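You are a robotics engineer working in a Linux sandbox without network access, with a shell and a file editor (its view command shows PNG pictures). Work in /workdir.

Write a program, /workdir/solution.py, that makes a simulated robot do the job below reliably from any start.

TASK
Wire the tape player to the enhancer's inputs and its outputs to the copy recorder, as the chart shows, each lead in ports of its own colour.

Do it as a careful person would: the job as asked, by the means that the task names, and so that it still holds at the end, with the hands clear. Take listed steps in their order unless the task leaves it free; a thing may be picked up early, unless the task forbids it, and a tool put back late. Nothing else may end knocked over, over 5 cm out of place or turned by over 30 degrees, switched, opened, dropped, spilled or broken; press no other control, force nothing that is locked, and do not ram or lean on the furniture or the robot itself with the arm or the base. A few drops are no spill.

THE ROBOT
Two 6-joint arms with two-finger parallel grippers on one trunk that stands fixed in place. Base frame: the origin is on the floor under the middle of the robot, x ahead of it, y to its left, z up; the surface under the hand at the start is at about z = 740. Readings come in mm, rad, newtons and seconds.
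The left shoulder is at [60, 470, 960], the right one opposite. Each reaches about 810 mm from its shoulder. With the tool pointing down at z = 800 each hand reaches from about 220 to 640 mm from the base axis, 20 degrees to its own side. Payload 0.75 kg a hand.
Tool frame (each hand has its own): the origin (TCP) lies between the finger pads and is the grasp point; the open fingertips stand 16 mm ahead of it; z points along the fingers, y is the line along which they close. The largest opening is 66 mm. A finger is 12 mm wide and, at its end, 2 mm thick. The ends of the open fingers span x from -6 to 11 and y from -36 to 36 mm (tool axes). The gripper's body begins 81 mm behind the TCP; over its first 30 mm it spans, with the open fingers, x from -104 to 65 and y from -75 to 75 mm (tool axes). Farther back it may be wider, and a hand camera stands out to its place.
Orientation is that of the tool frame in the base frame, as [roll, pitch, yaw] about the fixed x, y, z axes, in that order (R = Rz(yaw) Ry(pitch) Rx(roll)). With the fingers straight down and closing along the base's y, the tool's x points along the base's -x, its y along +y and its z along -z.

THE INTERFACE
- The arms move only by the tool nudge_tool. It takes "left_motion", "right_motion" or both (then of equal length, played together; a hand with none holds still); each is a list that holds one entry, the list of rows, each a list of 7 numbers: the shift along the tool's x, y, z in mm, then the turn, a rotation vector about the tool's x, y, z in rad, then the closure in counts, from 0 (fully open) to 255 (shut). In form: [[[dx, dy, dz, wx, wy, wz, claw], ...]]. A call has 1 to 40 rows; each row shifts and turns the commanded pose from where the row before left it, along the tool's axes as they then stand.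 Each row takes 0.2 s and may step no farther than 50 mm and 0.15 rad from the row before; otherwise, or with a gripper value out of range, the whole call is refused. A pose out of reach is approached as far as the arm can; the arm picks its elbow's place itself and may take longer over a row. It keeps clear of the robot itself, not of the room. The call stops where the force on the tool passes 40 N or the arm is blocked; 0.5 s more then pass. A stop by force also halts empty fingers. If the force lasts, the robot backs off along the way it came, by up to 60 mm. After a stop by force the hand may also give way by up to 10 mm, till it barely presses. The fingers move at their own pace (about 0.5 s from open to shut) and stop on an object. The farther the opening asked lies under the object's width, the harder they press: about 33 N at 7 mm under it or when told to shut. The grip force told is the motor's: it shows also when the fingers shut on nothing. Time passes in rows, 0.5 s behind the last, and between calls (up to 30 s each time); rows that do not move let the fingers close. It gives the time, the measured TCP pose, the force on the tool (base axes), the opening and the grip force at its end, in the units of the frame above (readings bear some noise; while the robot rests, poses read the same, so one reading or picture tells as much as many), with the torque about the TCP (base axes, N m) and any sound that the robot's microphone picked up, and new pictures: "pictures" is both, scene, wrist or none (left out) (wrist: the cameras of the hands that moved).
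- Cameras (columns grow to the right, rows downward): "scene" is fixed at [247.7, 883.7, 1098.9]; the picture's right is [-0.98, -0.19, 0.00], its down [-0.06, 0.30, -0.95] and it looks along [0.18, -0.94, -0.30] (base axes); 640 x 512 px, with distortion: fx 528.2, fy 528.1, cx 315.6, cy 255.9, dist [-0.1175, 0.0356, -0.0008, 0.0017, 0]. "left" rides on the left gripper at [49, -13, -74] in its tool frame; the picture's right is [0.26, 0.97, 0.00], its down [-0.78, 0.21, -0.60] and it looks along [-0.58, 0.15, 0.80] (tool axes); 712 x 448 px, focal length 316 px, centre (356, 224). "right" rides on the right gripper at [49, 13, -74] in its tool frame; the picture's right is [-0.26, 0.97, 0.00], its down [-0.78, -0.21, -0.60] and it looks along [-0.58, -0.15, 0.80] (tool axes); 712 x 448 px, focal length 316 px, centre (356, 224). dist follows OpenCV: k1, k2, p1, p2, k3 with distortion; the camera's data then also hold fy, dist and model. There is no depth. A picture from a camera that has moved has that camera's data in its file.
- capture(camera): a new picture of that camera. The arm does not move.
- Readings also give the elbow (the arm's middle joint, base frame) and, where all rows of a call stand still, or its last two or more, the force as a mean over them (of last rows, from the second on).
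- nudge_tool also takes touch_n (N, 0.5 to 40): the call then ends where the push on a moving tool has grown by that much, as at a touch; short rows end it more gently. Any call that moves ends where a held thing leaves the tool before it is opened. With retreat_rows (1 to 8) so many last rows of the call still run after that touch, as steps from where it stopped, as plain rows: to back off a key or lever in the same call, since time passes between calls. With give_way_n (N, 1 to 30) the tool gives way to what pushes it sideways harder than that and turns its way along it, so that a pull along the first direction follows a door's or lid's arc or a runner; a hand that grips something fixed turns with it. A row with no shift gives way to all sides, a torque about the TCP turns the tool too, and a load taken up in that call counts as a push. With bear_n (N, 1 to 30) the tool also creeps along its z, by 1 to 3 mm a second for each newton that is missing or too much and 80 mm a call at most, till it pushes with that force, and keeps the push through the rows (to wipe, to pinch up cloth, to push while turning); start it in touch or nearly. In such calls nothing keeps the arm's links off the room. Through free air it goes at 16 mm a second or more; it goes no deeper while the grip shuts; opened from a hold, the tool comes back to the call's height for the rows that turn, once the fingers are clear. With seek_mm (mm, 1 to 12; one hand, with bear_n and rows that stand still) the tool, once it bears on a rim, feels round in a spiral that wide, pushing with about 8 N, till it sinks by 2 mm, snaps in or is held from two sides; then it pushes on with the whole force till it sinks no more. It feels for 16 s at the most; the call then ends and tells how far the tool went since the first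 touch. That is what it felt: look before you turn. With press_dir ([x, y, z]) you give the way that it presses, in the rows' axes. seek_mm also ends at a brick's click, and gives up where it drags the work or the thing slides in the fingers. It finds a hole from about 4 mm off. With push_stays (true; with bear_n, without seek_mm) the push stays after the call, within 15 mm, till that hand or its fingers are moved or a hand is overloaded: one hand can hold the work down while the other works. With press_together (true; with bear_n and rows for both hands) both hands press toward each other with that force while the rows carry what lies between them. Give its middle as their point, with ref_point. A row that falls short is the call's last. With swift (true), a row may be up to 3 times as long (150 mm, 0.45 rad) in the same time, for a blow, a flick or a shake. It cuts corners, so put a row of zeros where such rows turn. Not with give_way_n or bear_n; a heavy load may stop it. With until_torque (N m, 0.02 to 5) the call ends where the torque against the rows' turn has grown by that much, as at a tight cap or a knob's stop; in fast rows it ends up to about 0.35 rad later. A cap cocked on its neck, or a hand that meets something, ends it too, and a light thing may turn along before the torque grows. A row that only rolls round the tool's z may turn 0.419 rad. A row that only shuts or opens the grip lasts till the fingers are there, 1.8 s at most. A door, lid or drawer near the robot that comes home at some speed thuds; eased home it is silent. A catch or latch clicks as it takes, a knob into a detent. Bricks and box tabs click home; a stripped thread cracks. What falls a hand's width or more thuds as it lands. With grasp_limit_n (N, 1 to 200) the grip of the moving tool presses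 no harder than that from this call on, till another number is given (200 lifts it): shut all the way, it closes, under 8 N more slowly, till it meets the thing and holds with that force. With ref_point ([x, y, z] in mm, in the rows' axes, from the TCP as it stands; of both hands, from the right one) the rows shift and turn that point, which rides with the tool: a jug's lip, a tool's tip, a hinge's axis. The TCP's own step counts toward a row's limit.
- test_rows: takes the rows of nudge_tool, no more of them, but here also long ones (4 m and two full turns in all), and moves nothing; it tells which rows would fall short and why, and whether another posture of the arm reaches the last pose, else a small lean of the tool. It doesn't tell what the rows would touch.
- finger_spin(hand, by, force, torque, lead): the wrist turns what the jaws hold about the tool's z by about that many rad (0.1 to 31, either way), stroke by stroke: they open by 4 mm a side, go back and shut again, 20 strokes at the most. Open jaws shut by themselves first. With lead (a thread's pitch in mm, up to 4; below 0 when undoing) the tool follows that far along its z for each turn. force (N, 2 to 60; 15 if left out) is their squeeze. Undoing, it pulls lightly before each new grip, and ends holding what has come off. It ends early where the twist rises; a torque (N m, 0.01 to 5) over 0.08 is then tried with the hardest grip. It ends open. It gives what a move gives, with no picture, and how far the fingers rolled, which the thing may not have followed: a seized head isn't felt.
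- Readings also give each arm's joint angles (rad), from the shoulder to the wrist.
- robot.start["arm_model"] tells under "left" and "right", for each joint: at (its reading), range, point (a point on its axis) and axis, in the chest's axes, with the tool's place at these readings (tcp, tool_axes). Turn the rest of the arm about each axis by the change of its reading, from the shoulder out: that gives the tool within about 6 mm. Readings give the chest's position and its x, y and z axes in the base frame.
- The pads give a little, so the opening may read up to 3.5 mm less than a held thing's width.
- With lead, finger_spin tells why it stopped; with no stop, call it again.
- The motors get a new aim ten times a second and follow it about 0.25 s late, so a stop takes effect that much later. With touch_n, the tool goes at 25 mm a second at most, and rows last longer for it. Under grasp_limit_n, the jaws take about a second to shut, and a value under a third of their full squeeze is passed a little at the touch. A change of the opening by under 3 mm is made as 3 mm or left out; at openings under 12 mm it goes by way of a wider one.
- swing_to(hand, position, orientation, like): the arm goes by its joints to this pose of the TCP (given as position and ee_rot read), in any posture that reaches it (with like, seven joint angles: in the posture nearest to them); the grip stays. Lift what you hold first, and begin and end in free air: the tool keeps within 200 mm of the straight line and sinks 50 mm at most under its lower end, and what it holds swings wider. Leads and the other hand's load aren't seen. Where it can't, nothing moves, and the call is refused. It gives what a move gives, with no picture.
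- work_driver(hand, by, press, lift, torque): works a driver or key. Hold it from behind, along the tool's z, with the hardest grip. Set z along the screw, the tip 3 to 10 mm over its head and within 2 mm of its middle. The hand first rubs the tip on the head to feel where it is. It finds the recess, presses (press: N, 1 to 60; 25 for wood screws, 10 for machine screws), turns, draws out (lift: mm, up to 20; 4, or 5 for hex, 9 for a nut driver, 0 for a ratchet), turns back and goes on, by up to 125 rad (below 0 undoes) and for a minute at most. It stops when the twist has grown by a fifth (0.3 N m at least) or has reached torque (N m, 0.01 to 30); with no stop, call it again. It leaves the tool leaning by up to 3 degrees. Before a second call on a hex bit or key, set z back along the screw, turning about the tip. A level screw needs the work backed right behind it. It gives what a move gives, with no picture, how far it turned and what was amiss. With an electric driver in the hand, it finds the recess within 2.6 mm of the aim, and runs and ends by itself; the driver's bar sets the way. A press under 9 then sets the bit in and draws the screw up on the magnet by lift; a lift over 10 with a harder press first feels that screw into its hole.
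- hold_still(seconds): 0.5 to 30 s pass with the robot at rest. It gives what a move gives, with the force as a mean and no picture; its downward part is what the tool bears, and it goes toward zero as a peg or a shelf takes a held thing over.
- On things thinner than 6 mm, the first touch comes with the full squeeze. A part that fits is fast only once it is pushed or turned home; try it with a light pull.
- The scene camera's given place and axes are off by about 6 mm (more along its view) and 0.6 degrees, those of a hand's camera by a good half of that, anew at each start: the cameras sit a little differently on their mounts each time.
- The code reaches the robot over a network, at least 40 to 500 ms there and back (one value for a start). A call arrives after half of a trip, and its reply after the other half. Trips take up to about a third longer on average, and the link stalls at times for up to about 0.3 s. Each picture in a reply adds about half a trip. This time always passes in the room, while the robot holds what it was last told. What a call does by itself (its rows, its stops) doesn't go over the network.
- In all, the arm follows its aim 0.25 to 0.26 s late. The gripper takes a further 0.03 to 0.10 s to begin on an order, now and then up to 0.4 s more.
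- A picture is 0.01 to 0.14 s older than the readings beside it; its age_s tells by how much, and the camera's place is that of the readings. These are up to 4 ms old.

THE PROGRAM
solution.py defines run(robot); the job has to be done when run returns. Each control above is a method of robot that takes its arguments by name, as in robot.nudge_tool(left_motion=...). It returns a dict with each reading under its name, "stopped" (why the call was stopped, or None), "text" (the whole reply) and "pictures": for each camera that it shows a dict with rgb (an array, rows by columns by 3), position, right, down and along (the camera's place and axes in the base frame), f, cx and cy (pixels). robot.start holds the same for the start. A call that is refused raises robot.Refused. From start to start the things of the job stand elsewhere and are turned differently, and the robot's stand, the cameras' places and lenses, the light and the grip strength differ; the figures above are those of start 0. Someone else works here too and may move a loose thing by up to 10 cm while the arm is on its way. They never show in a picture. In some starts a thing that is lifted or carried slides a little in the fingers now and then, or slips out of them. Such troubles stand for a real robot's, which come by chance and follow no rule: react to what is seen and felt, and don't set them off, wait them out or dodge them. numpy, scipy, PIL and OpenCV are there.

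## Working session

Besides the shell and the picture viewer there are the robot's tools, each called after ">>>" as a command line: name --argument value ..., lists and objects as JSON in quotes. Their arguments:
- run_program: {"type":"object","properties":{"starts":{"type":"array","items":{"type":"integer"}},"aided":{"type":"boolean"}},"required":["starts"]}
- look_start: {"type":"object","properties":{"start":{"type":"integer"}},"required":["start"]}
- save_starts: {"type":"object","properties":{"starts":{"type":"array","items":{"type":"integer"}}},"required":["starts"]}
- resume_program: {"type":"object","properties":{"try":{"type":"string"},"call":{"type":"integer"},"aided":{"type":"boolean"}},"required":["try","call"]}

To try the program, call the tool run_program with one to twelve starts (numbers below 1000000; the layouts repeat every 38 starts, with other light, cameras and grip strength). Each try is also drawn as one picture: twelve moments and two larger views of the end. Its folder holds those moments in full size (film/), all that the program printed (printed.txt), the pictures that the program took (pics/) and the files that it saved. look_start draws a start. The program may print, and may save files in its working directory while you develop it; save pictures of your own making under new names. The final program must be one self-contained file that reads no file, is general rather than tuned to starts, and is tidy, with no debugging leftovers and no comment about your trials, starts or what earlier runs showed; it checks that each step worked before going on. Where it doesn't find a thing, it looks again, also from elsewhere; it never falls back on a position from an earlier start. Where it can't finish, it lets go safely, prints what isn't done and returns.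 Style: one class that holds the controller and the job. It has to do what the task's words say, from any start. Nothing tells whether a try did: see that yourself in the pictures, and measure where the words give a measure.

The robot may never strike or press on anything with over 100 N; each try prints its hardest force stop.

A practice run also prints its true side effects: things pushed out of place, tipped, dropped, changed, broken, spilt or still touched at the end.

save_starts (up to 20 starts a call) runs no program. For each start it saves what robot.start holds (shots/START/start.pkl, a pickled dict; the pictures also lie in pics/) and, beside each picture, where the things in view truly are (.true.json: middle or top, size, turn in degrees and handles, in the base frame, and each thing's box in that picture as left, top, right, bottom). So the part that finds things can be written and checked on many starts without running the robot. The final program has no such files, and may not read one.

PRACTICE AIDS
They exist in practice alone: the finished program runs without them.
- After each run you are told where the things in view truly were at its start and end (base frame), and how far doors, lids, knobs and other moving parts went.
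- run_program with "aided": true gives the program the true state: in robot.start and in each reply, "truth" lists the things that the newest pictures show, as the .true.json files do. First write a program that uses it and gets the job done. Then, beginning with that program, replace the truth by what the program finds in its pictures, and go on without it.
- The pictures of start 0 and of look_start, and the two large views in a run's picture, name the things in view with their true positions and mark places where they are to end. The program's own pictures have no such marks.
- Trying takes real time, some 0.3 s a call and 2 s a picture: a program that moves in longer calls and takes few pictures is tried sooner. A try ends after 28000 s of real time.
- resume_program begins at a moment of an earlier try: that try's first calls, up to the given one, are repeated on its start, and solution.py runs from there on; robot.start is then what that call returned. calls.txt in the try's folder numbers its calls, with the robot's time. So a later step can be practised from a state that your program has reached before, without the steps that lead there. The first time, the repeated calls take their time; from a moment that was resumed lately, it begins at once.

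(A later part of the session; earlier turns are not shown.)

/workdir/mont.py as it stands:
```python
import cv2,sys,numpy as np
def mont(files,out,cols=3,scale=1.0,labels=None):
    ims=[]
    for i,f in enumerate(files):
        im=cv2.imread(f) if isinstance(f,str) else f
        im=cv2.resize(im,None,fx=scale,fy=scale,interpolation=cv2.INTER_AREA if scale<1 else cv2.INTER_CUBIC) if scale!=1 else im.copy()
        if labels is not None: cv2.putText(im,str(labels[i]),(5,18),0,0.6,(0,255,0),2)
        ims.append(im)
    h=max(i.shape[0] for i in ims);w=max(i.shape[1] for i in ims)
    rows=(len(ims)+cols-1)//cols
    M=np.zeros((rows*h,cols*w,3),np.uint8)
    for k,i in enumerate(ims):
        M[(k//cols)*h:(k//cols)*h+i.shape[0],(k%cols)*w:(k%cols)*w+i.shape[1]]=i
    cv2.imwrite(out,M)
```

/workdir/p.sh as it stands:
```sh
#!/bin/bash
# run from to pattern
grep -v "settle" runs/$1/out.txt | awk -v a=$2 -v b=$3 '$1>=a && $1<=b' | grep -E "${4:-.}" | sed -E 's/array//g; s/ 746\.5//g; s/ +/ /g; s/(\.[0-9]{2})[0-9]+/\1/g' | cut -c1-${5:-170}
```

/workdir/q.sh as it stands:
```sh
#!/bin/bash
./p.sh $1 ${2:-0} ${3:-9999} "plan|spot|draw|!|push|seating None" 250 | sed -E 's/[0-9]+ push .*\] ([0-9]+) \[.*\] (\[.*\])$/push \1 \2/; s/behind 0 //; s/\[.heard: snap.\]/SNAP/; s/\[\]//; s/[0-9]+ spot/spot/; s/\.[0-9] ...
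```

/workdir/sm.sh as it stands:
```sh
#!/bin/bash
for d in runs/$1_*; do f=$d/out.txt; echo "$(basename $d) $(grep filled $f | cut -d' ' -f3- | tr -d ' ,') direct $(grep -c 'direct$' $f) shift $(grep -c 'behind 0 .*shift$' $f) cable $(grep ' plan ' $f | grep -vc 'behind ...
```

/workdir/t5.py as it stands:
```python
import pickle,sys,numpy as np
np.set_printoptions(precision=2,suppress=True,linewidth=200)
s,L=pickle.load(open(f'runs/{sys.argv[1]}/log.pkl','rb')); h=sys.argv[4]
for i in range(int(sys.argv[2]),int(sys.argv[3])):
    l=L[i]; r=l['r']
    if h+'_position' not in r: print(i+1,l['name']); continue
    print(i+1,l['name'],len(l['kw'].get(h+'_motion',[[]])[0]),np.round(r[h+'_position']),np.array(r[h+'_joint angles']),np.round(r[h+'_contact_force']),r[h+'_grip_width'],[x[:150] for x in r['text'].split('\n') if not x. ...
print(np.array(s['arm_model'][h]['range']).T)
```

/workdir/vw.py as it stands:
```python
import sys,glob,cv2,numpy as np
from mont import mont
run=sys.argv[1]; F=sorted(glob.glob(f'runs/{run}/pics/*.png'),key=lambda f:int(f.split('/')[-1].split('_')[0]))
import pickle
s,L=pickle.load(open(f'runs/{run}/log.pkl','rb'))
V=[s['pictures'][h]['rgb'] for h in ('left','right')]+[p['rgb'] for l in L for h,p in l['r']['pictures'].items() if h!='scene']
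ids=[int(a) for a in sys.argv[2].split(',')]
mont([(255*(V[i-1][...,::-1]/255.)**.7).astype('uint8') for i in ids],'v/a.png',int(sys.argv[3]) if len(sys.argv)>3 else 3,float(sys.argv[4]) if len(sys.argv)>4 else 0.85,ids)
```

>>> run_program --starts '[60,61,65,67,69,70,71,72,73,74,75,85]'

```text
start 60: the program ran to its end; ended at 2719 s after 1200 calls; force stops 0; side effects: dub video2 lead a is still touched; picture: runs/028_start60/film.png
truly, at the start (base frame, mm): red lead middle [382.0, 215.0, 743.0]; red plug middle [423.0, 386.0, 746.0], turned 152.0 degrees; red plug middle [335.0, 46.0, 746.0], turned 166.0 degrees; yellow lead middle [345.0, 100.0, 743.0]; yellow plug middle [381.0, 266.0, 746.0], turned 164.0 degrees; yellow plug middle [296.0, -67.0, 746.0], turned 159.0 degrees; white lead middle [497.0, 159.0, 742.0]; white plug middle [464.0, 329.0, 746.0], turned 170.0 degrees; white plug middle [513.0, -15.0, 746.0], turned 180.0 degrees; white lead middle [342.0, -257.0, 742.0]; white plug middle [343.0, -82.0, 746.0], turned 9.0 degrees; white plug middle [328.0, -429.0, 746.0], turned 10.0 degrees; red lead middle [424.0, -252.0, 742.0]; red plug middle [421.0, -77.0, 746.0], turned 11.0 degrees; red plug middle [414.0, -425.0, 746.0], turned 11.0 degrees; yellow lead middle [508.0, -306.0, 742.0]
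truly, at the end (base frame, mm): red lead middle [539.0, 37.0, 823.0]; red plug middle [518.0, 165.0, 790.0], turned 87.0 degrees; red plug middle [589.0, -56.0, 801.0], turned 155.0 degrees; yellow lead middle [509.0, 111.0, 803.0]; yellow plug middle [517.0, 255.0, 790.0], turned 92.0 degrees; yellow plug middle [589.0, -11.0, 801.0], turned 179.0 degrees; white lead middle [509.0, 122.0, 795.0]; white plug middle [518.0, 211.0, 790.0], turned 89.0 degrees; white plug middle [589.0, 34.0, 801.0], turned 157.0 degrees; white lead middle [533.0, -315.0, 817.0]; white plug middle [589.0, -206.0, 801.0], turned -4.0 degrees; white plug middle [530.0, -429.0, 790.0], turned 90.0 degrees; red lead middle [386.0, -317.0, 759.0]; red plug middle [346.0, -188.0, 747.0], turned -5.0 degrees; red plug middle [531.0, -339.0, 790.0], turned 90.0 degrees; yellow lead middle [402.0, -436.0, 916.0]

start 61: the program ran to its end; ended at 1424 s after 659 calls; force stops 0; side effects: none; picture: runs/028_start61/film.png
truly, at the start (base frame, mm): red lead middle [227.0, 141.0, 744.0]; red plug middle [236.0, 314.0, 746.0], turned 174.0 degrees; red plug middle [203.0, -31.0, 747.0], turned -163.0 degrees; yellow lead middle [268.0, 58.0, 744.0]; yellow plug middle [292.0, 226.0, 747.0], turned -176.0 degrees; yellow plug middle [235.0, -114.0, 746.0], turned 161.0 degrees; white lead middle [377.0, 12.0, 742.0]; white plug middle [345.0, 182.0, 746.0], turned 170.0 degrees; white plug middle [393.0, -163.0, 746.0], turned 180.0 degrees; white lead middle [240.0, -389.0, 742.0]; white plug middle [222.0, -215.0, 746.0], turned 16.0 degrees; white plug middle [244.0, -563.0, 746.0], turned 17.0 degrees; red lead middle [303.0, -349.0, 743.0]; red plug middle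 [289.0, -177.0, 747.0], turned -77.0 degrees; red plug middle [307.0, -520.0, 746.0], turned 20.0 degrees; yellow lead middle [332.0, -280.0, 744.0]
truly, at the end (base frame, mm): red lead middle [397.0, -31.0, 805.0]; red plug middle [427.0, 102.0, 790.0], turned -84.0 degrees; red plug middle [472.0, -127.0, 801.0], turned 82.0 degrees; yellow lead middle [397.0, 51.0, 807.0]; yellow plug middle [420.0, 191.0, 790.0], turned 95.0 degrees; yellow plug middle [467.0, -82.0, 801.0], turned -40.0 degrees; white lead middle [410.0, 42.0, 804.0]; white plug middle [423.0, 147.0, 790.0], turned 84.0 degrees; white plug middle [461.0, -37.0, 801.0], turned 174.0 degrees; white lead middle [429.0, -379.0, 820.0]; white plug middle [493.0, -275.0, 801.0], turned -6.0 degrees; white plug middle [431.0, -493.0, 790.0], turned -91.0 degrees; red lead middle [432.0, -318.0, 800.0]; red plug middle [487.0, -231.0, 801.0], turned -12.0 degrees; red plug middle [431.0, -403.0, 790.0], turned 90.0 degrees; yellow lead middle [426.0, -315.0, 810.0]

start 65: the program ran to its end; ended at 1383 s after 755 calls; force stops 0; side effects: none; picture: runs/028_start65/film.png
truly, at the start (base frame, mm): red lead middle [238.0, 270.0, 742.0]; red plug middle [218.0, 442.0, 746.0], turned 170.0 degrees; red plug middle [245.0, 95.0, 746.0], turned 173.0 degrees; yellow lead middle [234.0, 222.0, 745.0]; yellow plug middle [263.0, 389.0, 747.0], turned 178.0 degrees; white lead middle [382.0, 278.0, 742.0]; white plug middle [348.0, 448.0, 746.0], turned 171.0 degrees; white plug middle [400.0, 104.0, 746.0], turned -180.0 degrees; white lead middle [231.0, -241.0, 742.0]; white plug middle [255.0, -68.0, 746.0], turned 1.0 degrees; white plug middle [193.0, -410.0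, 746.0], turned 2.0 degrees; red lead middle [287.0, -249.0, 742.0]; red plug middle [314.0, -76.0, 746.0], turned 1.0 degrees; red plug middle [248.0, -418.0, 746.0], turned 1.0 degrees; yellow lead middle [387.0, -224.0, 742.0]; yellow plug middle [367.0, -50.0, 746.0], turned 19.0 degrees
truly, at the end (base frame, mm): red lead middle [431.0, 154.0, 819.0]; red plug middle [431.0, 264.0, 790.0], turned 90.0 degrees; red plug middle [492.0, 33.0, 801.0], turned -77.0 degrees; yellow lead middle [431.0, 214.0, 802.0]; yellow plug middle [431.0, 353.0, 790.0], turned 90.0 degrees; yellow plug middle [490.0, 78.0, 801.0], turned 174.0 degrees; white lead middle [442.0, 213.0, 805.0]; white plug middle [431.0, 308.0, 790.0], turned 90.0 degrees; white plug middle [488.0, 123.0, 801.0], turned -175.0 degrees; white lead middle [433.0, -223.0, 817.0]; white plug middle [498.0, -117.0, 801.0], turned 2.0 degrees; white plug middle [425.0, -339.0, 790.0], turned -94.0 degrees; red lead middle [435.0, -160.0, 813.0]; red plug middle [496.0, -72.0, 801.0], turned -1.0 degrees; red plug middle [431.0, -249.0, 790.0], turned 89.0 degrees; yellow lead middle [431.0, -157.0, 810.0]

start 67: the program ran to its end; ended at 1106 s after 601 calls; force stops 0; side effects: none; picture: runs/028_start67/film.png
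truly, at the start (base frame, mm): red lead middle [302.0, 157.0, 742.0]; red plug middle [302.0, 330.0, 746.0], turned 165.0 degrees; red plug middle [288.0, -17.0, 746.0], turned 166.0 degrees; yellow lead middle [391.0, 101.0, 742.0]; yellow plug middle [365.0, 272.0, 746.0], turned 171.0 degrees; yellow plug middle [403.0, -74.0, 746.0], turned 176.0 degrees; white lead middle [524.0, 216.0, 742.0]; white plug middle [575.0, 390.0, 746.0], turned 124.0 degrees; white plug middle [507.0, 49.0, 746.0], turned 157.0 degrees; white lead middle [468.0, -211.0, 744.0]; white plug middle [492.0, -21.0, 746.0], turned 71.0 degrees; white plug middle [364.0, -345.0, 747.0], turned -112.0 degrees; red lead middle [372.0, -252.0, 744.0]; red plug middle [366.0, -78.0, 746.0], turned 1.0 degrees; red plug middle [364.0, -424.0, 746.0], turned -1.0 degrees; yellow lead middle [455.0, -312.0, 744.0]
truly, at the end (base frame, mm): red lead middle [522.0, 23.0, 803.0]; red plug middle [531.0, 155.0, 790.0], turned 91.0 degrees; red plug middle [608.0, -56.0, 801.0], turned 175.0 degrees; yellow lead middle [536.0, 115.0, 801.0]; yellow plug middle [530.0, 246.0, 790.0], turned 90.0 degrees; yellow plug middle [610.0, -11.0, 801.0], turned 166.0 degrees; white lead middle [544.0, 110.0, 798.0]; white plug middle [531.0, 201.0, 790.0], turned 90.0 degrees; white plug middle [612.0, 34.0, 801.0], turned 179.0 degrees; white lead middle [526.0, -309.0, 812.0]; white plug middle [601.0, -206.0, 801.0], turned -7.0 degrees; white plug middle [523.0, -423.0, 790.0], turned 91.0 degrees; red lead middle [530.0, -247.0, 804.0]; red plug middle [603.0, -161.0, 801.0], turned -3.0 degrees; red plug middle [523.0, -333.0, 790.0], turned 91.0 degrees; yellow lead middle [532.0, -245.0, 816.0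]

start 69: the program ran to its end; ended at 1182 s after 661 calls; force stops 0; side effects: none; picture: runs/028_start69/film.png
truly, at the start (base frame, mm): red lead middle [248.0, -27.0, 743.0]; red plug middle [238.0, 145.0, 746.0], turned -177.0 degrees; red plug middle [235.0, -202.0, 746.0], turned 167.0 degrees; yellow lead middle [314.0, 62.0, 744.0]; yellow plug middle [350.0, 231.0, 746.0], turned 153.0 degrees; yellow plug middle [267.0, -104.0, 746.0], turned 167.0 degrees; white lead middle [426.0, 100.0, 742.0]; white plug middle [392.0, 270.0, 746.0], turned 170.0 degrees; white plug middle [444.0, -74.0, 746.0], turned 180.0 degrees; white lead middle [322.0, -263.0, 746.0]; white plug middle [374.0, -99.0, 746.0], turned -13.0 degrees; white plug middle [268.0, -430.0, 746.0], turned -1.0 degrees; red lead middle [361.0, -352.0, 742.0]; red plug middle [363.0, -177.0, 746.0], turned 10.0 degrees; red plug middle [345.0, -524.0, 746.0], turned 9.0 degrees; yellow lead middle [437.0, -364.0, 742.0]
truly, at the end (base frame, mm): red lead middle [472.0, -4.0, 815.0]; red plug middle [523.0, -111.0, 801.0], turned 166.0 degrees; yellow lead middle [459.0, 68.0, 801.0]; yellow plug middle [522.0, -66.0, 801.0], turned -49.0 degrees; white lead middle [467.0, 65.0, 801.0]; white plug middle [521.0, -21.0, 801.0], turned 176.0 degrees; white lead middle [461.0, -361.0, 800.0]; white plug middle [527.0, -261.0, 801.0], turned -28.0 degrees; white plug middle [472.0, -473.0, 790.0], turned 89.0 degrees; red lead middle [477.0, -304.0, 807.0]; red plug middle [526.0, -216.0, 801.0], turned -16.0 degrees; red plug middle [477.0, -383.0, 790.0], turned 88.0 degrees; yellow lead middle [472.0, -297.0, 806.0]; yellow plug middle [525.0, -171.0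, 801.0], turned -1.0 degrees; yellow plug middle [475.0, -428.0, 790.0], turned 88.0 degrees; copy recorder middle [596.0, -433.0, 792.0], turned -92.0 degrees

start 70: the program ran to its end; ended at 991 s after 572 calls; force stops 0; side effects: none; picture: runs/028_start70/film.png
truly, at the start (base frame, mm): red lead middle [314.0, 144.0, 742.0]; red plug middle [327.0, 317.0, 746.0], turned 160.0 degrees; red plug middle [286.0, -28.0, 746.0], turned 162.0 degrees; yellow lead middle [377.0, 125.0, 742.0]; yellow plug middle [386.0, 298.0, 746.0], turned 159.0 degrees; yellow plug middle [353.0, -49.0, 746.0], turned 164.0 degrees; white lead middle [449.0, 110.0, 742.0]; white plug middle [451.0, 283.0, 746.0], turned 159.0 degrees; white plug middle [431.0, -64.0, 746.0], turned 168.0 degrees; white lead middle [309.0, -344.0, 742.0]; white plug middle [295.0, -169.0, 746.0], turned 14.0 degrees; white plug middle [309.0, -517.0, 746.0], turned 15.0 degrees; red lead middle [393.0, -223.0, 742.0]; red plug middle [392.0, -48.0, 746.0], turned 11.0 degrees; red plug middle [381.0, -396.0, 746.0], turned 10.0 degrees; yellow lead middle [471.0, -282.0, 742.0]
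truly, at the end (base frame, mm): red lead middle [524.0, 53.0, 814.0]; red plug middle [527.0, 171.0, 790.0], turned 87.0 degrees; red plug middle [567.0, -63.0, 801.0], turned 145.0 degrees; yellow lead middle [518.0, 123.0, 811.0]; yellow plug middle [528.0, 260.0, 790.0], turned 89.0 degrees; yellow plug middle [566.0, -18.0, 801.0], turned 172.0 degrees; white lead middle [524.0, 112.0, 817.0]; white plug middle [527.0, 216.0, 790.0], turned 88.0 degrees; white plug middle [565.0, 27.0, 801.0], turned -180.0 degrees; white lead middle [526.0, -323.0, 812.0]; white plug middle [537.0, -435.0, 790.0], turned 90.0 degrees; red lead middle [526.0, -258.0, 809.0]; red plug middle [569.0, -168.0, 801.0], turned -16.0 degrees; red plug middle [537.0, -345.0, 790.0], turned 90.0 degrees; yellow lead middle [522.0, -255.0, 806.0]; yellow plug middle [568.0, -123.0, 801.0], turned -2.0 degrees

start 71: the program ran to its end; ended at 1231 s after 631 calls; force stops 0; side effects: none; picture: runs/028_start71/film.png
truly, at the start (base frame, mm): red lead middle [319.0, 146.0, 742.0]; red plug middle [323.0, 319.0, 746.0], turned 163.0 degrees; red plug middle [300.0, -28.0, 746.0], turned 165.0 degrees; yellow lead middle [437.0, 158.0, 743.0]; yellow plug middle [518.0, 325.0, 746.0], turned 153.0 degrees; yellow plug middle [412.0, -6.0, 746.0], turned 155.0 degrees; white lead middle [442.0, 213.0, 742.0]; white plug middle [414.0, 384.0, 746.0], turned 168.0 degrees; white plug middle [453.0, 38.0, 746.0], turned 178.0 degrees; white lead middle [334.0, -264.0, 742.0]; white plug middle [351.0, -90.0, 746.0], turned 3.0 degrees; white plug middle [304.0, -435.0, 746.0], turned 4.0 degrees; red lead middle [406.0, -257.0, 743.0]; red plug middle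 [403.0, -83.0, 746.0], turned 12.0 degrees; red plug middle [398.0, -430.0, 746.0], turned 172.0 degrees; yellow lead middle [452.0, -287.0, 743.0]
truly, at the end (base frame, mm): red lead middle [535.0, 97.0, 809.0]; red plug middle [537.0, 215.0, 790.0], turned 89.0 degrees; red plug middle [583.0, -14.0, 801.0], turned 175.0 degrees; yellow lead middle [528.0, 159.0, 803.0]; yellow plug middle [537.0, 305.0, 790.0], turned 90.0 degrees; yellow plug middle [582.0, 31.0, 801.0], turned -160.0 degrees; white lead middle [532.0, 171.0, 800.0]; white plug middle [537.0, 260.0, 790.0], turned 89.0 degrees; white plug middle [580.0, 76.0, 801.0], turned 176.0 degrees; white lead middle [533.0, -270.0, 805.0]; white plug middle [589.0, -164.0, 801.0], turned -7.0 degrees; white plug middle [537.0, -385.0, 790.0], turned 90.0 degrees; red lead middle [537.0, -201.0, 806.0]; red plug middle [587.0, -119.0, 801.0], turned -6.0 degrees; red plug middle [537.0, -295.0, 790.0], turned 91.0 degrees; yellow lead middle [532.0, -211.0, 807.0]

start 72: the program ran to its end; ended at 1642 s after 831 calls; force stops 0; side effects: none; picture: runs/028_start72/film.png
truly, at the start (base frame, mm): red lead middle [272.0, 237.0, 743.0]; red plug middle [290.0, 407.0, 746.0], turned 155.0 degrees; red plug middle [246.0, 67.0, 747.0], turned -80.0 degrees; yellow lead middle [299.0, 156.0, 744.0]; yellow plug middle [340.0, 335.0, 746.0], turned 163.0 degrees; yellow plug middle [255.0, -23.0, 746.0], turned 153.0 degrees; white lead middle [387.0, 189.0, 742.0]; white plug middle [370.0, 361.0, 746.0], turned 162.0 degrees; white plug middle [387.0, 13.0, 746.0], turned 174.0 degrees; white lead middle [301.0, -201.0, 744.0]; white plug middle [310.0, -15.0,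 746.0], turned -8.0 degrees; white plug middle [248.0, -358.0, 747.0], turned -26.0 degrees; red lead middle [283.0, -258.0, 742.0]; red plug middle [319.0, -87.0, 746.0], turned -1.0 degrees; red plug middle [235.0, -425.0, 746.0], turned -2.0 degrees; yellow lead middle [387.0, -277.0, 742.0]
truly, at the end (base frame, mm): red lead middle [482.0, 102.0, 810.0]; red plug middle [476.0, 213.0, 790.0], turned 92.0 degrees; red plug middle [530.0, -6.0, 801.0], turned -178.0 degrees; yellow lead middle [481.0, 164.0, 813.0]; yellow plug middle [469.0, 303.0, 790.0], turned 94.0 degrees; yellow plug middle [530.0, 39.0, 801.0], turned 169.0 degrees; white lead middle [465.0, 160.0, 798.0]; white plug middle [472.0, 258.0, 790.0], turned 95.0 degrees; white plug middle [532.0, 84.0, 801.0], turned 178.0 degrees; white lead middle [468.0, -264.0, 793.0]; white plug middle [526.0, -156.0, 801.0], turned -23.0 degrees; white plug middle [474.0, -376.0, 790.0], turned 86.0 degrees; red lead middle [480.0, -198.0, 797.0]; red plug middle [527.0, -111.0, 801.0], turned -3.0 degrees; red plug middle [481.0, -286.0, 790.0], turned 86.0 degrees; yellow lead middle [468.0, -208.0, 796.0]

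start 73: the program ran to its end; ended at 1118 s after 638 calls; force stops 0; side effects: none; picture: runs/028_start73/film.png
truly, at the start (base frame, mm): red lead middle [266.0, 251.0, 742.0]; red plug middle [270.0, 424.0, 746.0], turned 163.0 degrees; red plug middle [248.0, 77.0, 746.0], turned 165.0 degrees; yellow lead middle [348.0, 227.0, 743.0]; yellow plug middle [320.0, 395.0, 746.0], turned 177.0 degrees; yellow plug middle [361.0, 54.0, 746.0], turned -179.0 degrees; white lead middle [350.0, 204.0, 744.0]; white plug middle [375.0, 376.0, 746.0], turned 171.0 degrees; white plug middle [311.0, 33.0, 746.0], turned 158.0 degrees; white lead middle [264.0, -202.0, 742.0]; white plug middle [247.0, -28.0, 746.0], turned 15.0 degrees; white plug middle [268.0, -376.0, 746.0], turned 16.0 degrees; red lead middle [341.0, -250.0, 742.0]; red plug middle [330.0, -75.0, 746.0], turned 14.0 degrees; red plug middle [339.0, -423.0, 746.0], turned 13.0 degrees; yellow lead middle [401.0, -202.0, 742.0]
truly, at the end (base frame, mm): red lead middle [475.0, 147.0, 817.0]; red plug middle [487.0, 265.0, 790.0], turned 90.0 degrees; red plug middle [517.0, 31.0, 801.0], turned -175.0 degrees; yellow lead middle [470.0, 213.0, 804.0]; yellow plug middle [487.0, 355.0, 790.0], turned 90.0 degrees; yellow plug middle [507.0, 75.0, 801.0], turned 172.0 degrees; white lead middle [475.0, 206.0, 808.0]; white plug middle [487.0, 310.0, 790.0], turned 89.0 degrees; white plug middle [497.0, 118.0, 801.0], turned -175.0 degrees; white lead middle [480.0, -220.0, 817.0]; white plug middle [550.0, -116.0, 801.0], turned -10.0 degrees; white plug middle [466.0, -336.0, 790.0], turned 85.0 degrees; red lead middle [478.0, -159.0, 812.0]; red plug middle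 [541.0, -72.0, 801.0], turned 10.0 degrees; red plug middle [473.0, -246.0, 790.0], turned 88.0 degrees; yellow lead middle [472.0, -156.0, 809.0]

start 74: the program ran to its end; ended at 1098 s after 630 calls; force stops 0; side effects: none; picture: runs/028_start74/film.png
truly, at the start (base frame, mm): red lead middle [337.0, 246.0, 742.0]; red plug middle [319.0, 419.0, 746.0], turned 170.0 degrees; red plug middle [340.0, 71.0, 746.0], turned 172.0 degrees; yellow lead middle [405.0, 236.0, 744.0]; yellow plug middle [388.0, 409.0, 746.0], turned 152.0 degrees; yellow plug middle [383.0, 58.0, 746.0], turned 171.0 degrees; white lead middle [434.0, 162.0, 743.0]; white plug middle [427.0, 342.0, 747.0], turned -101.0 degrees; white plug middle [430.0, -20.0, 746.0], turned 171.0 degrees; white lead middle [320.0, -272.0, 742.0]; white plug middle [304.0, -98.0, 746.0], turned 14.0 degrees; white plug middle [323.0, -445.0, 746.0], turned 15.0 degrees; red lead middle [392.0, -230.0, 742.0]; red plug middle [364.0, -58.0, 746.0], turned 20.0 degrees; red plug middle [408.0, -403.0, 746.0], turned 19.0 degrees; yellow lead middle [480.0, -191.0, 742.0]
truly, at the end (base frame, mm): red lead middle [528.0, 103.0, 816.0]; red plug middle [526.0, 221.0, 790.0], turned 92.0 degrees; red plug middle [583.0, -10.0, 801.0], turned -175.0 degrees; yellow lead middle [524.0, 172.0, 803.0]; yellow plug middle [521.0, 311.0, 790.0], turned 93.0 degrees; yellow plug middle [583.0, 35.0, 801.0], turned 156.0 degrees; white lead middle [531.0, 162.0, 808.0]; white plug middle [524.0, 266.0, 790.0], turned 91.0 degrees; white plug middle [583.0, 80.0, 801.0], turned 174.0 degrees; white lead middle [522.0, -271.0, 817.0]; white plug middle [583.0, -160.0,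 801.0], turned -7.0 degrees; white plug middle [516.0, -387.0, 790.0], turned 88.0 degrees; red lead middle [524.0, -208.0, 810.0]; red plug middle [583.0, -115.0, 801.0], turned -12.0 degrees; red plug middle [520.0, -297.0, 790.0], turned 88.0 degrees; yellow lead middle [522.0, -202.0, 808.0]

start 75: the program ran to its end; ended at 976 s after 595 calls; force stops 0; side effects: none; picture: runs/028_start75/film.png
truly, at the start (base frame, mm): red lead middle [337.0, 175.0, 743.0]; red plug middle [316.0, 347.0, 746.0], turned 173.0 degrees; red plug middle [343.0, 0.0, 746.0], turned 174.0 degrees; yellow lead middle [307.0, 83.0, 743.0]; yellow plug middle [295.0, 256.0, 746.0], turned 167.0 degrees; yellow plug middle [304.0, -92.0, 746.0], turned 168.0 degrees; white lead middle [407.0, 149.0, 742.0]; white plug middle [374.0, 319.0, 746.0], turned 169.0 degrees; white plug middle [423.0, -25.0, 746.0], turned 179.0 degrees; white lead middle [324.0, -333.0, 742.0]; white plug middle [353.0, -161.0, 746.0], turned 0.0 degrees; white plug middle [282.0, -501.0, 746.0], turned 1.0 degrees; red lead middle [418.0, -325.0, 742.0]; red plug middle [422.0, -150.0, 746.0], turned 9.0 degrees; red plug middle [401.0, -498.0, 746.0], turned 9.0 degrees; yellow lead middle [496.0, -351.0, 742.0]
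truly, at the end (base frame, mm): red lead middle [532.0, 61.0, 815.0]; red plug middle [528.0, 168.0, 790.0], turned 93.0 degrees; red plug middle [587.0, -50.0, 801.0], turned -128.0 degrees; yellow lead middle [526.0, 122.0, 801.0]; yellow plug middle [522.0, 257.0, 790.0], turned 93.0 degrees; yellow plug middle [588.0, -6.0, 801.0], turned 168.0 degrees; white lead middle [540.0, 120.0, 806.0]; white plug middle [525.0, 213.0, 790.0], turned 93.0 degrees; white plug middle [590.0, 39.0, 801.0], turned -180.0 degrees; white lead middle [535.0, -317.0, 815.0]; white plug middle [584.0, -201.0, 801.0], turned -8.0 degrees; white plug middle [537.0, -435.0, 790.0], turned 90.0 degrees; red lead middle [533.0, -255.0, 811.0]; red plug middle [585.0, -156.0, 801.0], turned -8.0 degrees; red plug middle [536.0, -345.0, 790.0], turned 91.0 degrees; yellow lead middle [532.0, -245.0, 809.0]

start 85: the program ran to its end; ended at 1360 s after 745 calls; force stops 0; side effects: none; picture: runs/028_start85/film.png
truly, at the start (base frame, mm): red lead middle [314.0, 21.0, 742.0]; red plug middle [321.0, 194.0, 746.0], turned 162.0 degrees; red plug middle [292.0, -152.0, 746.0], turned 164.0 degrees; yellow lead middle [449.0, 109.0, 744.0]; yellow plug middle [395.0, 273.0, 746.0], turned 100.0 degrees; yellow plug middle [515.0, -58.0, 746.0], turned -156.0 degrees; white lead middle [483.0, 126.0, 743.0]; white plug middle [506.0, 298.0, 746.0], turned 144.0 degrees; white plug middle [455.0, -44.0, 746.0], turned 165.0 degrees; white lead middle [350.0, -316.0, 742.0]; white plug middle [326.0, -143.0, 746.0], turned 20.0 degrees; white plug middle [361.0, -489.0, 746.0], turned 21.0 degrees; red lead middle [415.0, -226.0, 745.0]; red plug middle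 [397.0, -57.0, 746.0], turned 20.0 degrees; red plug middle [395.0, -389.0, 747.0], turned -32.0 degrees; yellow lead middle [460.0, -295.0, 742.0]
truly, at the end (base frame, mm): red lead middle [532.0, 50.0, 811.0]; red plug middle [583.0, -60.0, 801.0], turned 169.0 degrees; yellow lead middle [522.0, 105.0, 792.0]; yellow plug middle [537.0, 255.0, 790.0], turned 90.0 degrees; yellow plug middle [583.0, -15.0, 801.0], turned 155.0 degrees; white lead middle [532.0, 118.0, 793.0]; white plug middle [535.0, 210.0, 790.0], turned 89.0 degrees; white plug middle [583.0, 30.0, 801.0], turned 175.0 degrees; white lead middle [528.0, -326.0, 832.0]; white plug middle [583.0, -210.0, 801.0], turned -7.0 degrees; white plug middle [530.0, -440.0, 790.0], turned -86.0 degrees; red lead middle [523.0, -262.0, 811.0]; red plug middle [583.0, -165.0, 801.0], turned -7.0 degrees; red plug middle [523.0, -351.0, 790.0], turned 95.0 degrees; yellow lead middle [522.0, -255.0, 809.0]; yellow plug middle [583.0, -120.0, 801.0], turned -11.0 degrees
```

```bash
cd /workdir; ./sm.sh 028; ./q.sh 028_start60
```

```text
028_start60  direct 19 shift 5 cable 7 pushes 10 snaps 10 noplan 0 1 
028_start61 [111111111111] direct 12 shift 5 cable 0 pushes 13 snaps 12 noplan 0 0 
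028_start65 [111111111111] direct 12 shift 2 cable 1 pushes 21 snaps 12 noplan 0 0 
028_start67 [111111111111] direct 12 shift 3 cable 0 pushes 14 snaps 12 noplan 0 0 
028_start69 [111111111111] direct 12 shift 4 cable 0 pushes 15 snaps 12 noplan 0 0 484 ! ['stopped in row 1 (right hand): the arm was blocked; the co 
028_start70 [111111111111] direct 12 shift 2 cable 0 pushes 13 snaps 12 noplan 0 0 
028_start71 [111111111111] direct 13 shift 2 cable 0 pushes 16 snaps 12 noplan 0 0 
028_start72 [111111111111] direct 13 shift 3 cable 2 pushes 25 snaps 12 noplan 0 0 
028_start73 [111111111111] direct 12 shift 0 cable 0 pushes 21 snaps 12 noplan 0 0 
028_start74 [111111111111] direct 12 shift 2 cable 0 pushes 19 snaps 12 noplan 0 0 
028_start75 [111111111111] direct 12 shift 2 cable 0 pushes 16 snaps 12 noplan 0 0 
028_start85 [111111111111] direct 15 shift 2 cable 0 pushes 14 snaps 12 noplan 0 0 
67 right yellow enh [ 523 -131. ] 35 10 -7 shift spot -2 ('right', 8) [463 -15] 90 94 1
90 right yellow deck [ 494 -390. ] 44 42 0 direct push 16 SNAP
127 right red deck [ 420 -422 ] 16 37 0 direct push 16 SNAP
163 right white deck [ 336 -427 ] 16 37 0 direct push 22 SNAP
201 right white enh [ 350 -151 ] 16 42 0 direct push 13 SNAP
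238 right red enh [426. -73] 7 10 0 shift
278 right red enh [ 372 -109 ] 9 42 0 direct
318 right red enh [ 372 -109 ] 3 42 0 direct
358 right red enh [ 372 -109 ] -13 behind 38 0 0 shift
398 right red enh [ 364 -109 ] -8 42 0 direct
438 right red enh [ 364 -109 ] -26 behind 48 0 0 shift
478 right red enh [ 359 -108 ] -20 42 0 direct
518 right red enh [ 359 -109 ] -37 behind 38 0 0 shift
559 right red enh [ 352 -109 ] -32 42 0 direct
599 right red enh [ 352 -109 ] -50 behind 58 0 0 shift
639 draw right yellow [ 464. -673. 742.] 40 0 0 260
653 right yellow enh [ 511 -120 ] 26 0 0 shift
679 right yellow enh [ 573 -677 ] -1 37 0 direct
695 right yellow enh [ 573 -540 ] -22 -20 0 shift
727 draw right yellow [ 455. -678. 742.] 50 0 0 214
755 right yellow enh [ 574 -673 ] -19 37 0 direct
787 draw right yellow [ 465. -663. 742.] 50 0 0 192
819 right yellow enh [ 575 -673 ] -43 behind 38 0 0 shift
851 right yellow enh [ 576 -670 ] -50 behind 48 0 0 shift
876 left white enh [515 -12] 37 30 0 shift spot -4 ('left', 8) [459 -16] -90 -91 1
899 left red deck [420 387] 16 37 0 direct push 16 SNAP
936 left yellow deck [380 266] 16 37 0 direct push 16 SNAP
971 left white deck [462 330. ] 12 27 -7 direct push 13 SNAP
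1006 left white enh [455 -9] 9 32 0 direct push 16 SNAP
1043 left yellow enh [344 -19] 15 37 0 direct push 13 SNAP
1077 draw left red [482. 65. 742.] 160 -15 0 52
1100 left red enh [545 48. ] 25 behind 148 0 0 shift spot -0 ('right', 7) [ 354 -121 ] -90 -98 19
1123 right red enh [439 -68] 4 37 0 direct
1146 right red enh [450 -55] -1 37 0 direct
1168 left red enh [460 -41] -7 32 0 direct push 16 SNAP
```

View /workdir/runs/028_start60/film.png

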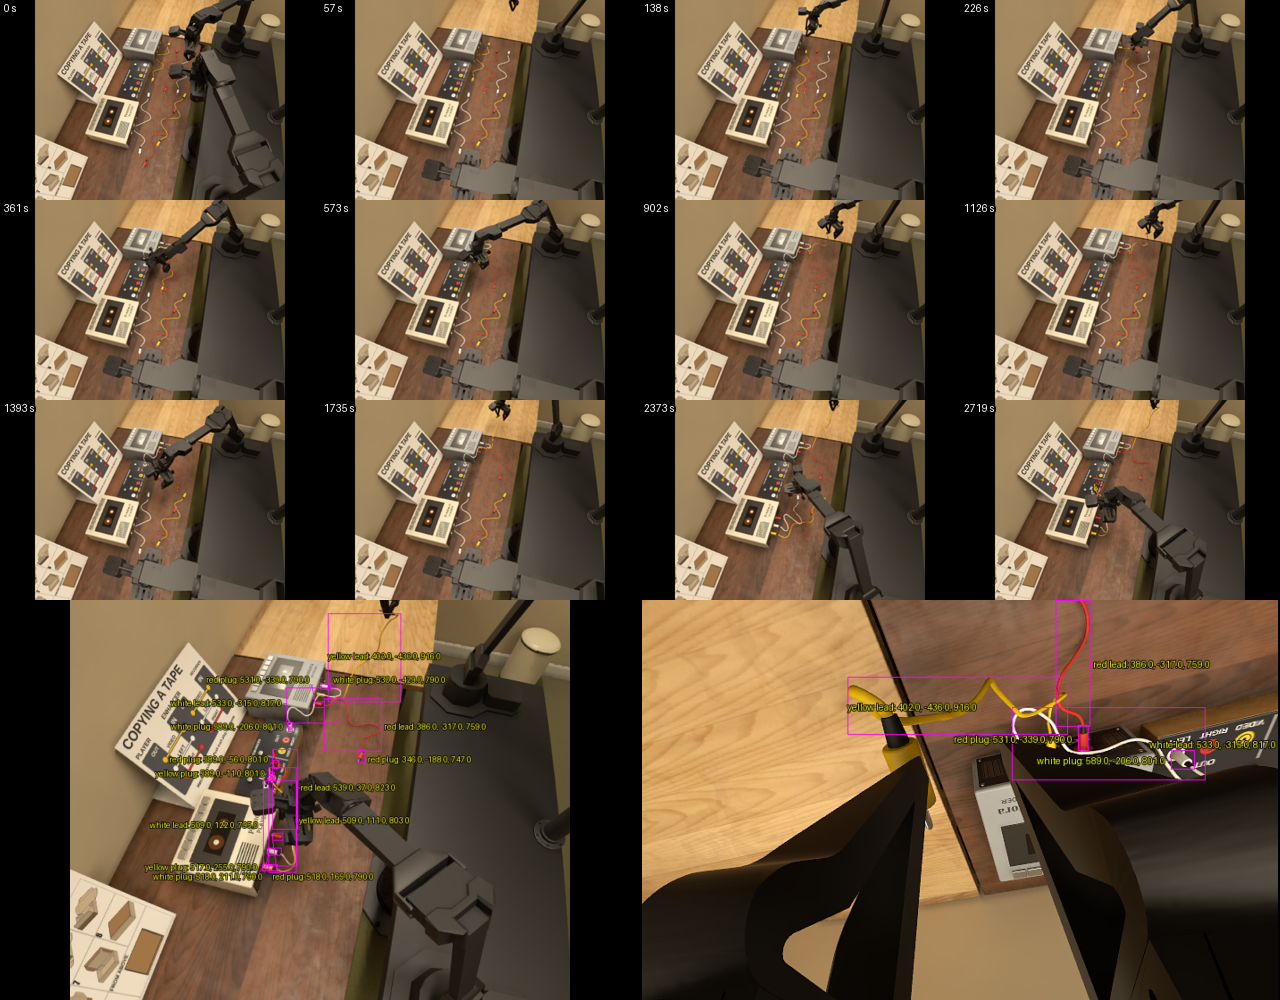

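```bash
cd /workdir; ./p.sh 028_start60 225 360 "." 190 | head -50; ./p.sh 028_start60 640 700 "." 190 | grep -v plugs; ./p.sh 028_start60 1100 1170 "." 190 | grep -v plugs
```

```text
225 push [([-0.4, -0.1, 2.7]), 4.5, 5.3, 8.6, 9.8, 15.7] [-0.7 -1.3 15.7] 13 [3.3, 0.8, 11.6] ['heard: snap']
230 check 67 1 [(0, 1), (0, 1), (1, 0)]
238 plugs 71 w(517,-8,278;31,-215;0.00) y(300,-62,253;81,-172;0.00) y(447,-76,81;81,165;0.04) r(425,-73,83;78,148;0.03) w(464,334,92;81,-238;0.00) r(422,389,80;81,-293;0.00) y(381,269,74;81,
238 plan right red enh [426. -73.8] 7.0 behind 0 10 0 shift
240 near 72 [(([-1.2, -0.2, 0. ]), 1, 1.27, 0.02)]
240 grasp 9.2 roll 0 skew 0 [ 0.8 0.8 1.3 0.1 0.9 -0.8]
245 down [1.8 1.9 9.9] [-3.9, -2.8, 15.9] [1.2 2.5 9.9] [-2.4, -1.0, 8.0]
246 shut [ 1.9 1.1 10.2] [-2.1, -1.4, 6.6] width 10.5
250 check 73 1 [(0, 1), (0, 1), (1, 0)]
258 plugs 77 w(516,-8,279;30,-214;0.00) y(301,-62,255;81,-171;0.00) w(464,333,93;81,-243;0.00) r(373,-75,91;59,158;0.00) r(337,51,249;79,-288;0.00) r(422,388,81;81,-292;0.00) y(381,268,77;81
260 plugs 78 w(517,-8,279;31,-210;0.00) y(301,-62,255;81,-171;0.00) w(464,333,93;81,-243;0.00) r(373,-75,91;59,158;0.00) r(337,51,249;79,-288;0.00) r(422,388,81;81,-291;0.00) y(381,268,77;81
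262 plugs 79 w(517,-8,279;31,-210;0.00) y(301,-62,255;81,-171;0.00) w(464,333,93;81,-243;0.00) r(373,-75,91;59,158;0.00) r(337,51,249;79,-288;0.00) r(422,388,81;81,-291;0.00) y(381,268,77;81
264 plugs 80 w(517,-8,279;31,-210;0.00) y(301,-62,255;81,-171;0.00) w(464,333,93;81,-243;0.00) r(373,-75,91;74,158;0.00) r(337,51,249;79,-288;0.00) r(422,388,81;81,-291;0.00) y(381,268,77;81
266 plugs 81 w(517,-8,279;31,-210;0.00) y(301,-62,255;81,-171;0.00) w(464,333,93;81,-243;0.00) r(373,-75,91;74,158;0.00) r(337,51,249;79,-288;0.00) r(422,388,81;81,-291;0.00) y(381,268,77;81
268 plugs 82 w(517,-8,279;54,-224;0.00) r(337,50,256;79,-289;0.00) y(301,-62,255;81,-171;0.00) w(464,333,93;28,-280;0.00) r(422,388,81;79,-291;0.00) y(381,268,77;81,-192;0.00)
270 plugs 83 w(517,-8,279;54,-224;0.00) r(337,50,256;79,-289;0.00) y(301,-62,255;81,-171;0.00) w(464,333,93;28,-280;0.00) r(422,388,81;79,-291;0.00) y(381,268,77;81,-192;0.00)
272 plugs 84 w(517,-8,279;54,-224;0.00) r(337,50,256;79,-289;0.00) y(301,-62,255;81,-171;0.00) w(464,333,93;28,-280;0.00) r(422,388,81;79,-291;0.00) y(381,268,77;81,-192;0.00)
274 plugs 85 w(517,-8,279;54,-224;0.00) r(337,50,256;79,-289;0.00) y(301,-62,255;81,-171;0.00) w(464,333,93;28,-280;0.00) r(422,388,81;79,-291;0.00) y(381,268,77;81,-192;0.00)
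276 plugs 86 w(517,-8,279;54,-224;0.00) r(337,50,256;79,-289;0.00) y(301,-62,255;81,-171;0.00) w(464,333,93;28,-280;0.00) r(422,388,81;79,-291;0.00) y(381,268,77;81,-192;0.00)
278 plugs 87 w(517,-8,279;54,-224;0.00) r(337,50,256;79,-289;0.00) y(300,-62,253;81,-171;0.00) r(372,-109,87;60,180;0.00) w(464,333,93;28,-280;0.00) r(422,388,81;79,-291;0.00) y(381,268,77;8
278 plan right red enh [ 372.7 -109.4 ] 9.6 behind 0 42 0 direct
280 near 88 [(([0.3, 0.2, 0. ]), 1, 1.29, 0.0)]
280 grasp 8.5 roll 0 skew 0 [ 0.6 0.6 2. 1.5 0.6 -2.3]
285 down [ 4.9 6.8 14.6] [-11.7, -10.5, 26.5] [ 5.5 7.7 15.5] [-4.3, -3.1, 13.5]
286 shut [12.9 4.8 15.8] [-2.4, -1.0, 11.1] width 0.0
290 check 89 1 [(0, 1), (0, 1), (1, 0)]
298 plugs 93 w(517,-7,279;51,-226;0.00) y(301,-63,253;80,-170;0.00) r(374,-108,87;74,185;0.00) w(463,330,91;16,-251;0.00) r(337,49,251;78,-284;0.00) y(381,266,76;81,-186;0.00) r(422,384,82;8
300 plugs 94 w(517,-9,279;31,-212;0.00) y(301,-63,253;80,-170;0.00) r(374,-108,87;74,185;0.00) w(463,330,91;16,-251;0.00) r(337,49,251;79,-288;0.00) y(381,266,76;81,-185;0.00) r(422,384,82;8
302 plugs 95 w(517,-9,279;31,-212;0.00) y(301,-63,253;80,-170;0.00) r(374,-108,87;74,182;0.00) w(463,330,91;16,-251;0.00) r(337,49,251;79,-288;0.00) y(381,266,76;81,-185;0.00) r(422,384,82;8
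304 plugs 96 w(517,-9,279;31,-212;0.00) y(301,-63,253;80,-170;0.00) r(374,-108,87;71,182;0.00) w(463,330,91;16,-251;0.00) r(337,49,251;79,-288;0.00) y(381,266,76;81,-185;0.00) r(422,384,82;8
306 plugs 97 w(517,-9,279;31,-212;0.00) y(301,-63,253;80,-170;0.00) r(374,-108,87;71,182;0.00) w(463,330,91;16,-251;0.00) r(337,49,251;79,-288;0.00) y(381,266,76;81,-185;0.00) r(422,384,82;8
308 plugs 98 w(517,-9,279;55,-219;0.00) r(337,49,255;78,-288;0.00) y(301,-63,253;81,-171;0.00) r(374,-108,87;71,182;0.00) w(463,330,91;28,-277;0.00) y(381,266,76;81,-191;0.00) r(422,384,82;7
310 plugs 99 w(517,-9,279;55,-219;0.00) r(337,49,255;78,-288;0.00) y(301,-63,253;81,-171;0.00) r(374,-108,87;71,182;0.00) w(463,330,91;28,-277;0.00) y(381,266,76;81,-191;0.00) r(422,384,82;7
312 plugs 100 w(517,-9,279;55,-219;0.00) r(337,49,255;78,-288;0.00) y(301,-63,253;81,-171;0.00) r(374,-108,87;71,182;0.00) w(463,330,91;28,-277;0.00) y(381,266,76;81,-191;0.00) r(422,384,82;
314 plugs 101 w(517,-9,279;55,-219;0.00) r(337,49,255;78,-288;0.00) y(301,-63,253;81,-171;0.00) r(374,-108,87;72,181;0.00) w(463,330,91;28,-277;0.00) y(381,266,76;81,-191;0.00) r(422,384,82;
316 plugs 102 w(517,-9,279;55,-219;0.00) r(337,49,255;78,-288;0.00) y(301,-63,253;81,-171;0.00) r(374,-108,87;58,181;0.00) w(463,330,91;28,-277;0.00) y(381,266,76;81,-191;0.00) r(422,384,82;
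318 plugs 103 w(517,-9,279;55,-219;0.00) r(337,49,255;78,-288;0.00) y(301,-63,252;81,-170;0.00) r(372,-109,87;57,179;0.00) w(463,330,91;28,-277;0.00) y(381,266,76;81,-191;0.00) r(422,384,82;
318 plan right red enh [ 372.9 -109.8 ] 3.5 behind 0 42 0 direct
320 near 104 [(([0.7, 0.9, 0. ]), 1, 1.29, 0.0)]
320 grasp 8.5 roll 0 skew 0 [ 0.6 0.6 2. 1.5 0.6 -2.3]
325 down [ 6.3 6.1 15.2] [-11.8, -8.5, 25.5] [ 6.3 6.1 15.2] [-4.6, -0.9, 13.2]
326 shut [12.6 2.2 14.8] [-1.2, -2.6, 10.5] width 0.0
330 check 105 1 [(0, 1), (0, 1), (1, 0)]
338 plugs 109 w(516,-9,279;51,-223;0.00) r(373,-109,87;73,184;0.00) y(301,-63,255;81,-171;0.00) w(464,333,91;81,-243;0.00) r(337,50,250;77,-284;0.00) y(381,268,76;81,-186;0.00) r(422,387,76;
340 plugs 110 w(516,-9,279;31,-209;0.00) r(373,-109,87;73,184;0.00) y(301,-63,255;80,-171;0.00) w(464,333,91;81,-243;0.00) r(337,50,250;78,-288;0.00) y(381,268,76;81,-186;0.00) r(422,387,76;
342 plugs 111 w(516,-9,279;31,-209;0.00) r(373,-109,87;73,182;0.00) y(301,-63,255;80,-171;0.00) w(464,333,91;81,-243;0.00) r(337,50,250;78,-288;0.00) y(381,268,76;81,-186;0.00) r(422,387,76;
344 plugs 112 w(516,-9,279;31,-209;0.00) r(373,-109,87;67,182;0.00) y(301,-63,255;80,-171;0.00) w(464,333,91;81,-243;0.00) r(337,50,250;78,-288;0.00) y(381,268,76;81,-186;0.00) r(422,387,76;
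346 plugs 113 w(516,-9,279;31,-209;0.00) r(373,-109,87;67,182;0.00) y(301,-63,255;80,-171;0.00) w(464,333,91;81,-243;0.00) r(337,50,250;78,-288;0.00) y(381,268,76;81,-186;0.00) r(422,387,76;
348 plugs 114 w(516,-9,279;81,-224;0.00) r(337,50,255;78,-289;0.00) r(373,-109,87;67,182;0.00) y(301,-63,255;81,-172;0.00) w(464,333,91;28,-280;0.00) y(381,268,76;81,-191;0.00) r(422,387,76;
350 plugs 115 w(516,-9,279;81,-224;0.00) r(337,50,255;78,-289;0.00) r(373,-109,87;67,182;0.00) y(301,-63,255;81,-172;0.00) w(464,333,91;28,-280;0.00) y(381,268,76;81,-191;0.00) r(422,387,76;
641 near cable 232 []
643 check 233 1 [(0, 1), (0, 1), (1, 0)]
653 plan right yellow enh [ 511.7 -120.7 ] 26.7 behind 0 0 0 shift
655 near 239 []
657 check 240 1 [(0, 1), (0, 1), (1, 0)]
679 plan right yellow enh [ 573.5 -677.7 ] -1.8 behind 0 37 0 direct
681 near 252 []
683 check 253 1 [(0, 1), (0, 1), (1, 0)]
695 plan right yellow enh [ 573.7 -540.3 ] -22.3 behind 0 -20 0 shift
697 near 260 []
699 check 261 1 [(0, 1), (0, 1), (1, 0)]
1100 plan left red enh [545.7 48. ] 25.4 behind 148 0 0 shift
1102 near cable 403 [(([-18., 16., 0.]), 5, -54), (([-10., 0., 0.]), -15, -13), (([-10., 19., 0.]), -15, -24), (([0., 0., 0.]), -5, -1), (([-1., 19., 0.]), -15, -19)]
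1102 grasp 9.2 roll 0 skew 0 [ 0.8 0.9 1.1 -0. 1.1 0.9]
1107 down [-0. 1.4 2.1] [-5.5, 4.7, 9.9] [-0.3 1.7 2.1] [-5.8, 4.2, 7.5]
1108 shut [0.9 3.2 2.6] [-3.2, 3.0, 6.6] width 2.7
1109 spot -0.1 ('right', 7.9) [ 354.5 -121.6 ] -90 -98 19
1115 check 404 1 [(1, 0), (1, 0), (0, 1)]
1123 plan right red enh [439.2 -68.7] 4.1 behind 0 37 0 direct
1126 near 409 [(([0., 2., 0.]), -1, 1.3, 0.0)]
1126 grasp 9.2 roll 0 skew 0 [ 1. 1.1 0.9 -0.6 1.4 2. ]
1132 down [ 4.5 2. 13.6] [-10.2, -11.2, 18.7] [ 4.9 2.5 14.3] [-3.0, -0.8, 13.3]
1133 shut [ 5.4 2.2 13.2] [-5.2, -4.3, 9.9] width 0.0
1138 check 410 1 [(1, 0), (1, 0), (0, 1)]
1146 plan right red enh [450.3 -55.9] -1.8 behind 0 37 0 direct
1149 near 415 [(([0.6, 0.7, 0. ]), 1, 1.3, 0.0)]
1149 grasp 9.2 roll 0 skew 0 [ 1. 1.1 0.9 -0.7 1.2 1.9]
1154 down [ 3.9 2.8 13.4] [-7.7, -7.4, 16.5] [ 4.5 3.2 14.1] [0.0, 1.9, 12.0]
1155 shut [ 5.8 1.6 13.3] [-1.9, -2.0, 8.2] width 0.0
1160 check 416 1 [(1, 0), (1, 0), (0, 1)]
1168 plan left red enh [460.6 -41.7] -7.8 behind 0 32 0 direct
1170 near 421 [(([ 1.6, -0.8, 0. ]), 0, 1.3, 0.0)]
1170 grasp 9.0 roll 0 skew 0 [ 1. 1. 1. -0.5 0.7 0.9]
```

```bash
cd /workdir; python3 vw.py 028_start60 72,73,76,88 2 0.9; python3 t5.py 028_start60 243 250 right | cut -c1-200 | head -8
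```

```text
244 nudge_tool 4 [425. -80. 767.] [ 0.76  0.81  0.    1.33  0.19  0.9  -0.79] [-4. -3. 16.] 27.5 []
245 nudge_tool 1 [424. -79. 767.] [ 0.76  0.81  0.    1.33  0.19  0.9  -0.79] [-2. -1.  8.] 28.3 []
246 nudge_tool 2 [426. -80. 767.] [ 0.76  0.81  0.    1.33  0.19  0.9  -0.79] [-2. -1.  7.] 10.5 []
247 nudge_tool 6 [424. -83. 817.] [ 0.76  0.72  0.    1.31  0.17  1.02 -0.77] [-1. -2. -3.] 0.0 []
248 nudge_tool 8 [ 419. -133.  923.] [ 0.69  0.38  0.    1.53  0.17  1.03 -0.78] [ 6.  6. -1.] 0.0 []
249 nudge_tool 11 [ 544. -185.  921.] [ 0.57  0.52  0.    1.33 -0.14  0.92  0.41] [-7. -4.  0.] 65.9 []
250 capture
[[-3.05 -1.82  0.    0.03 -3.05 -1.83 -3.05]
```

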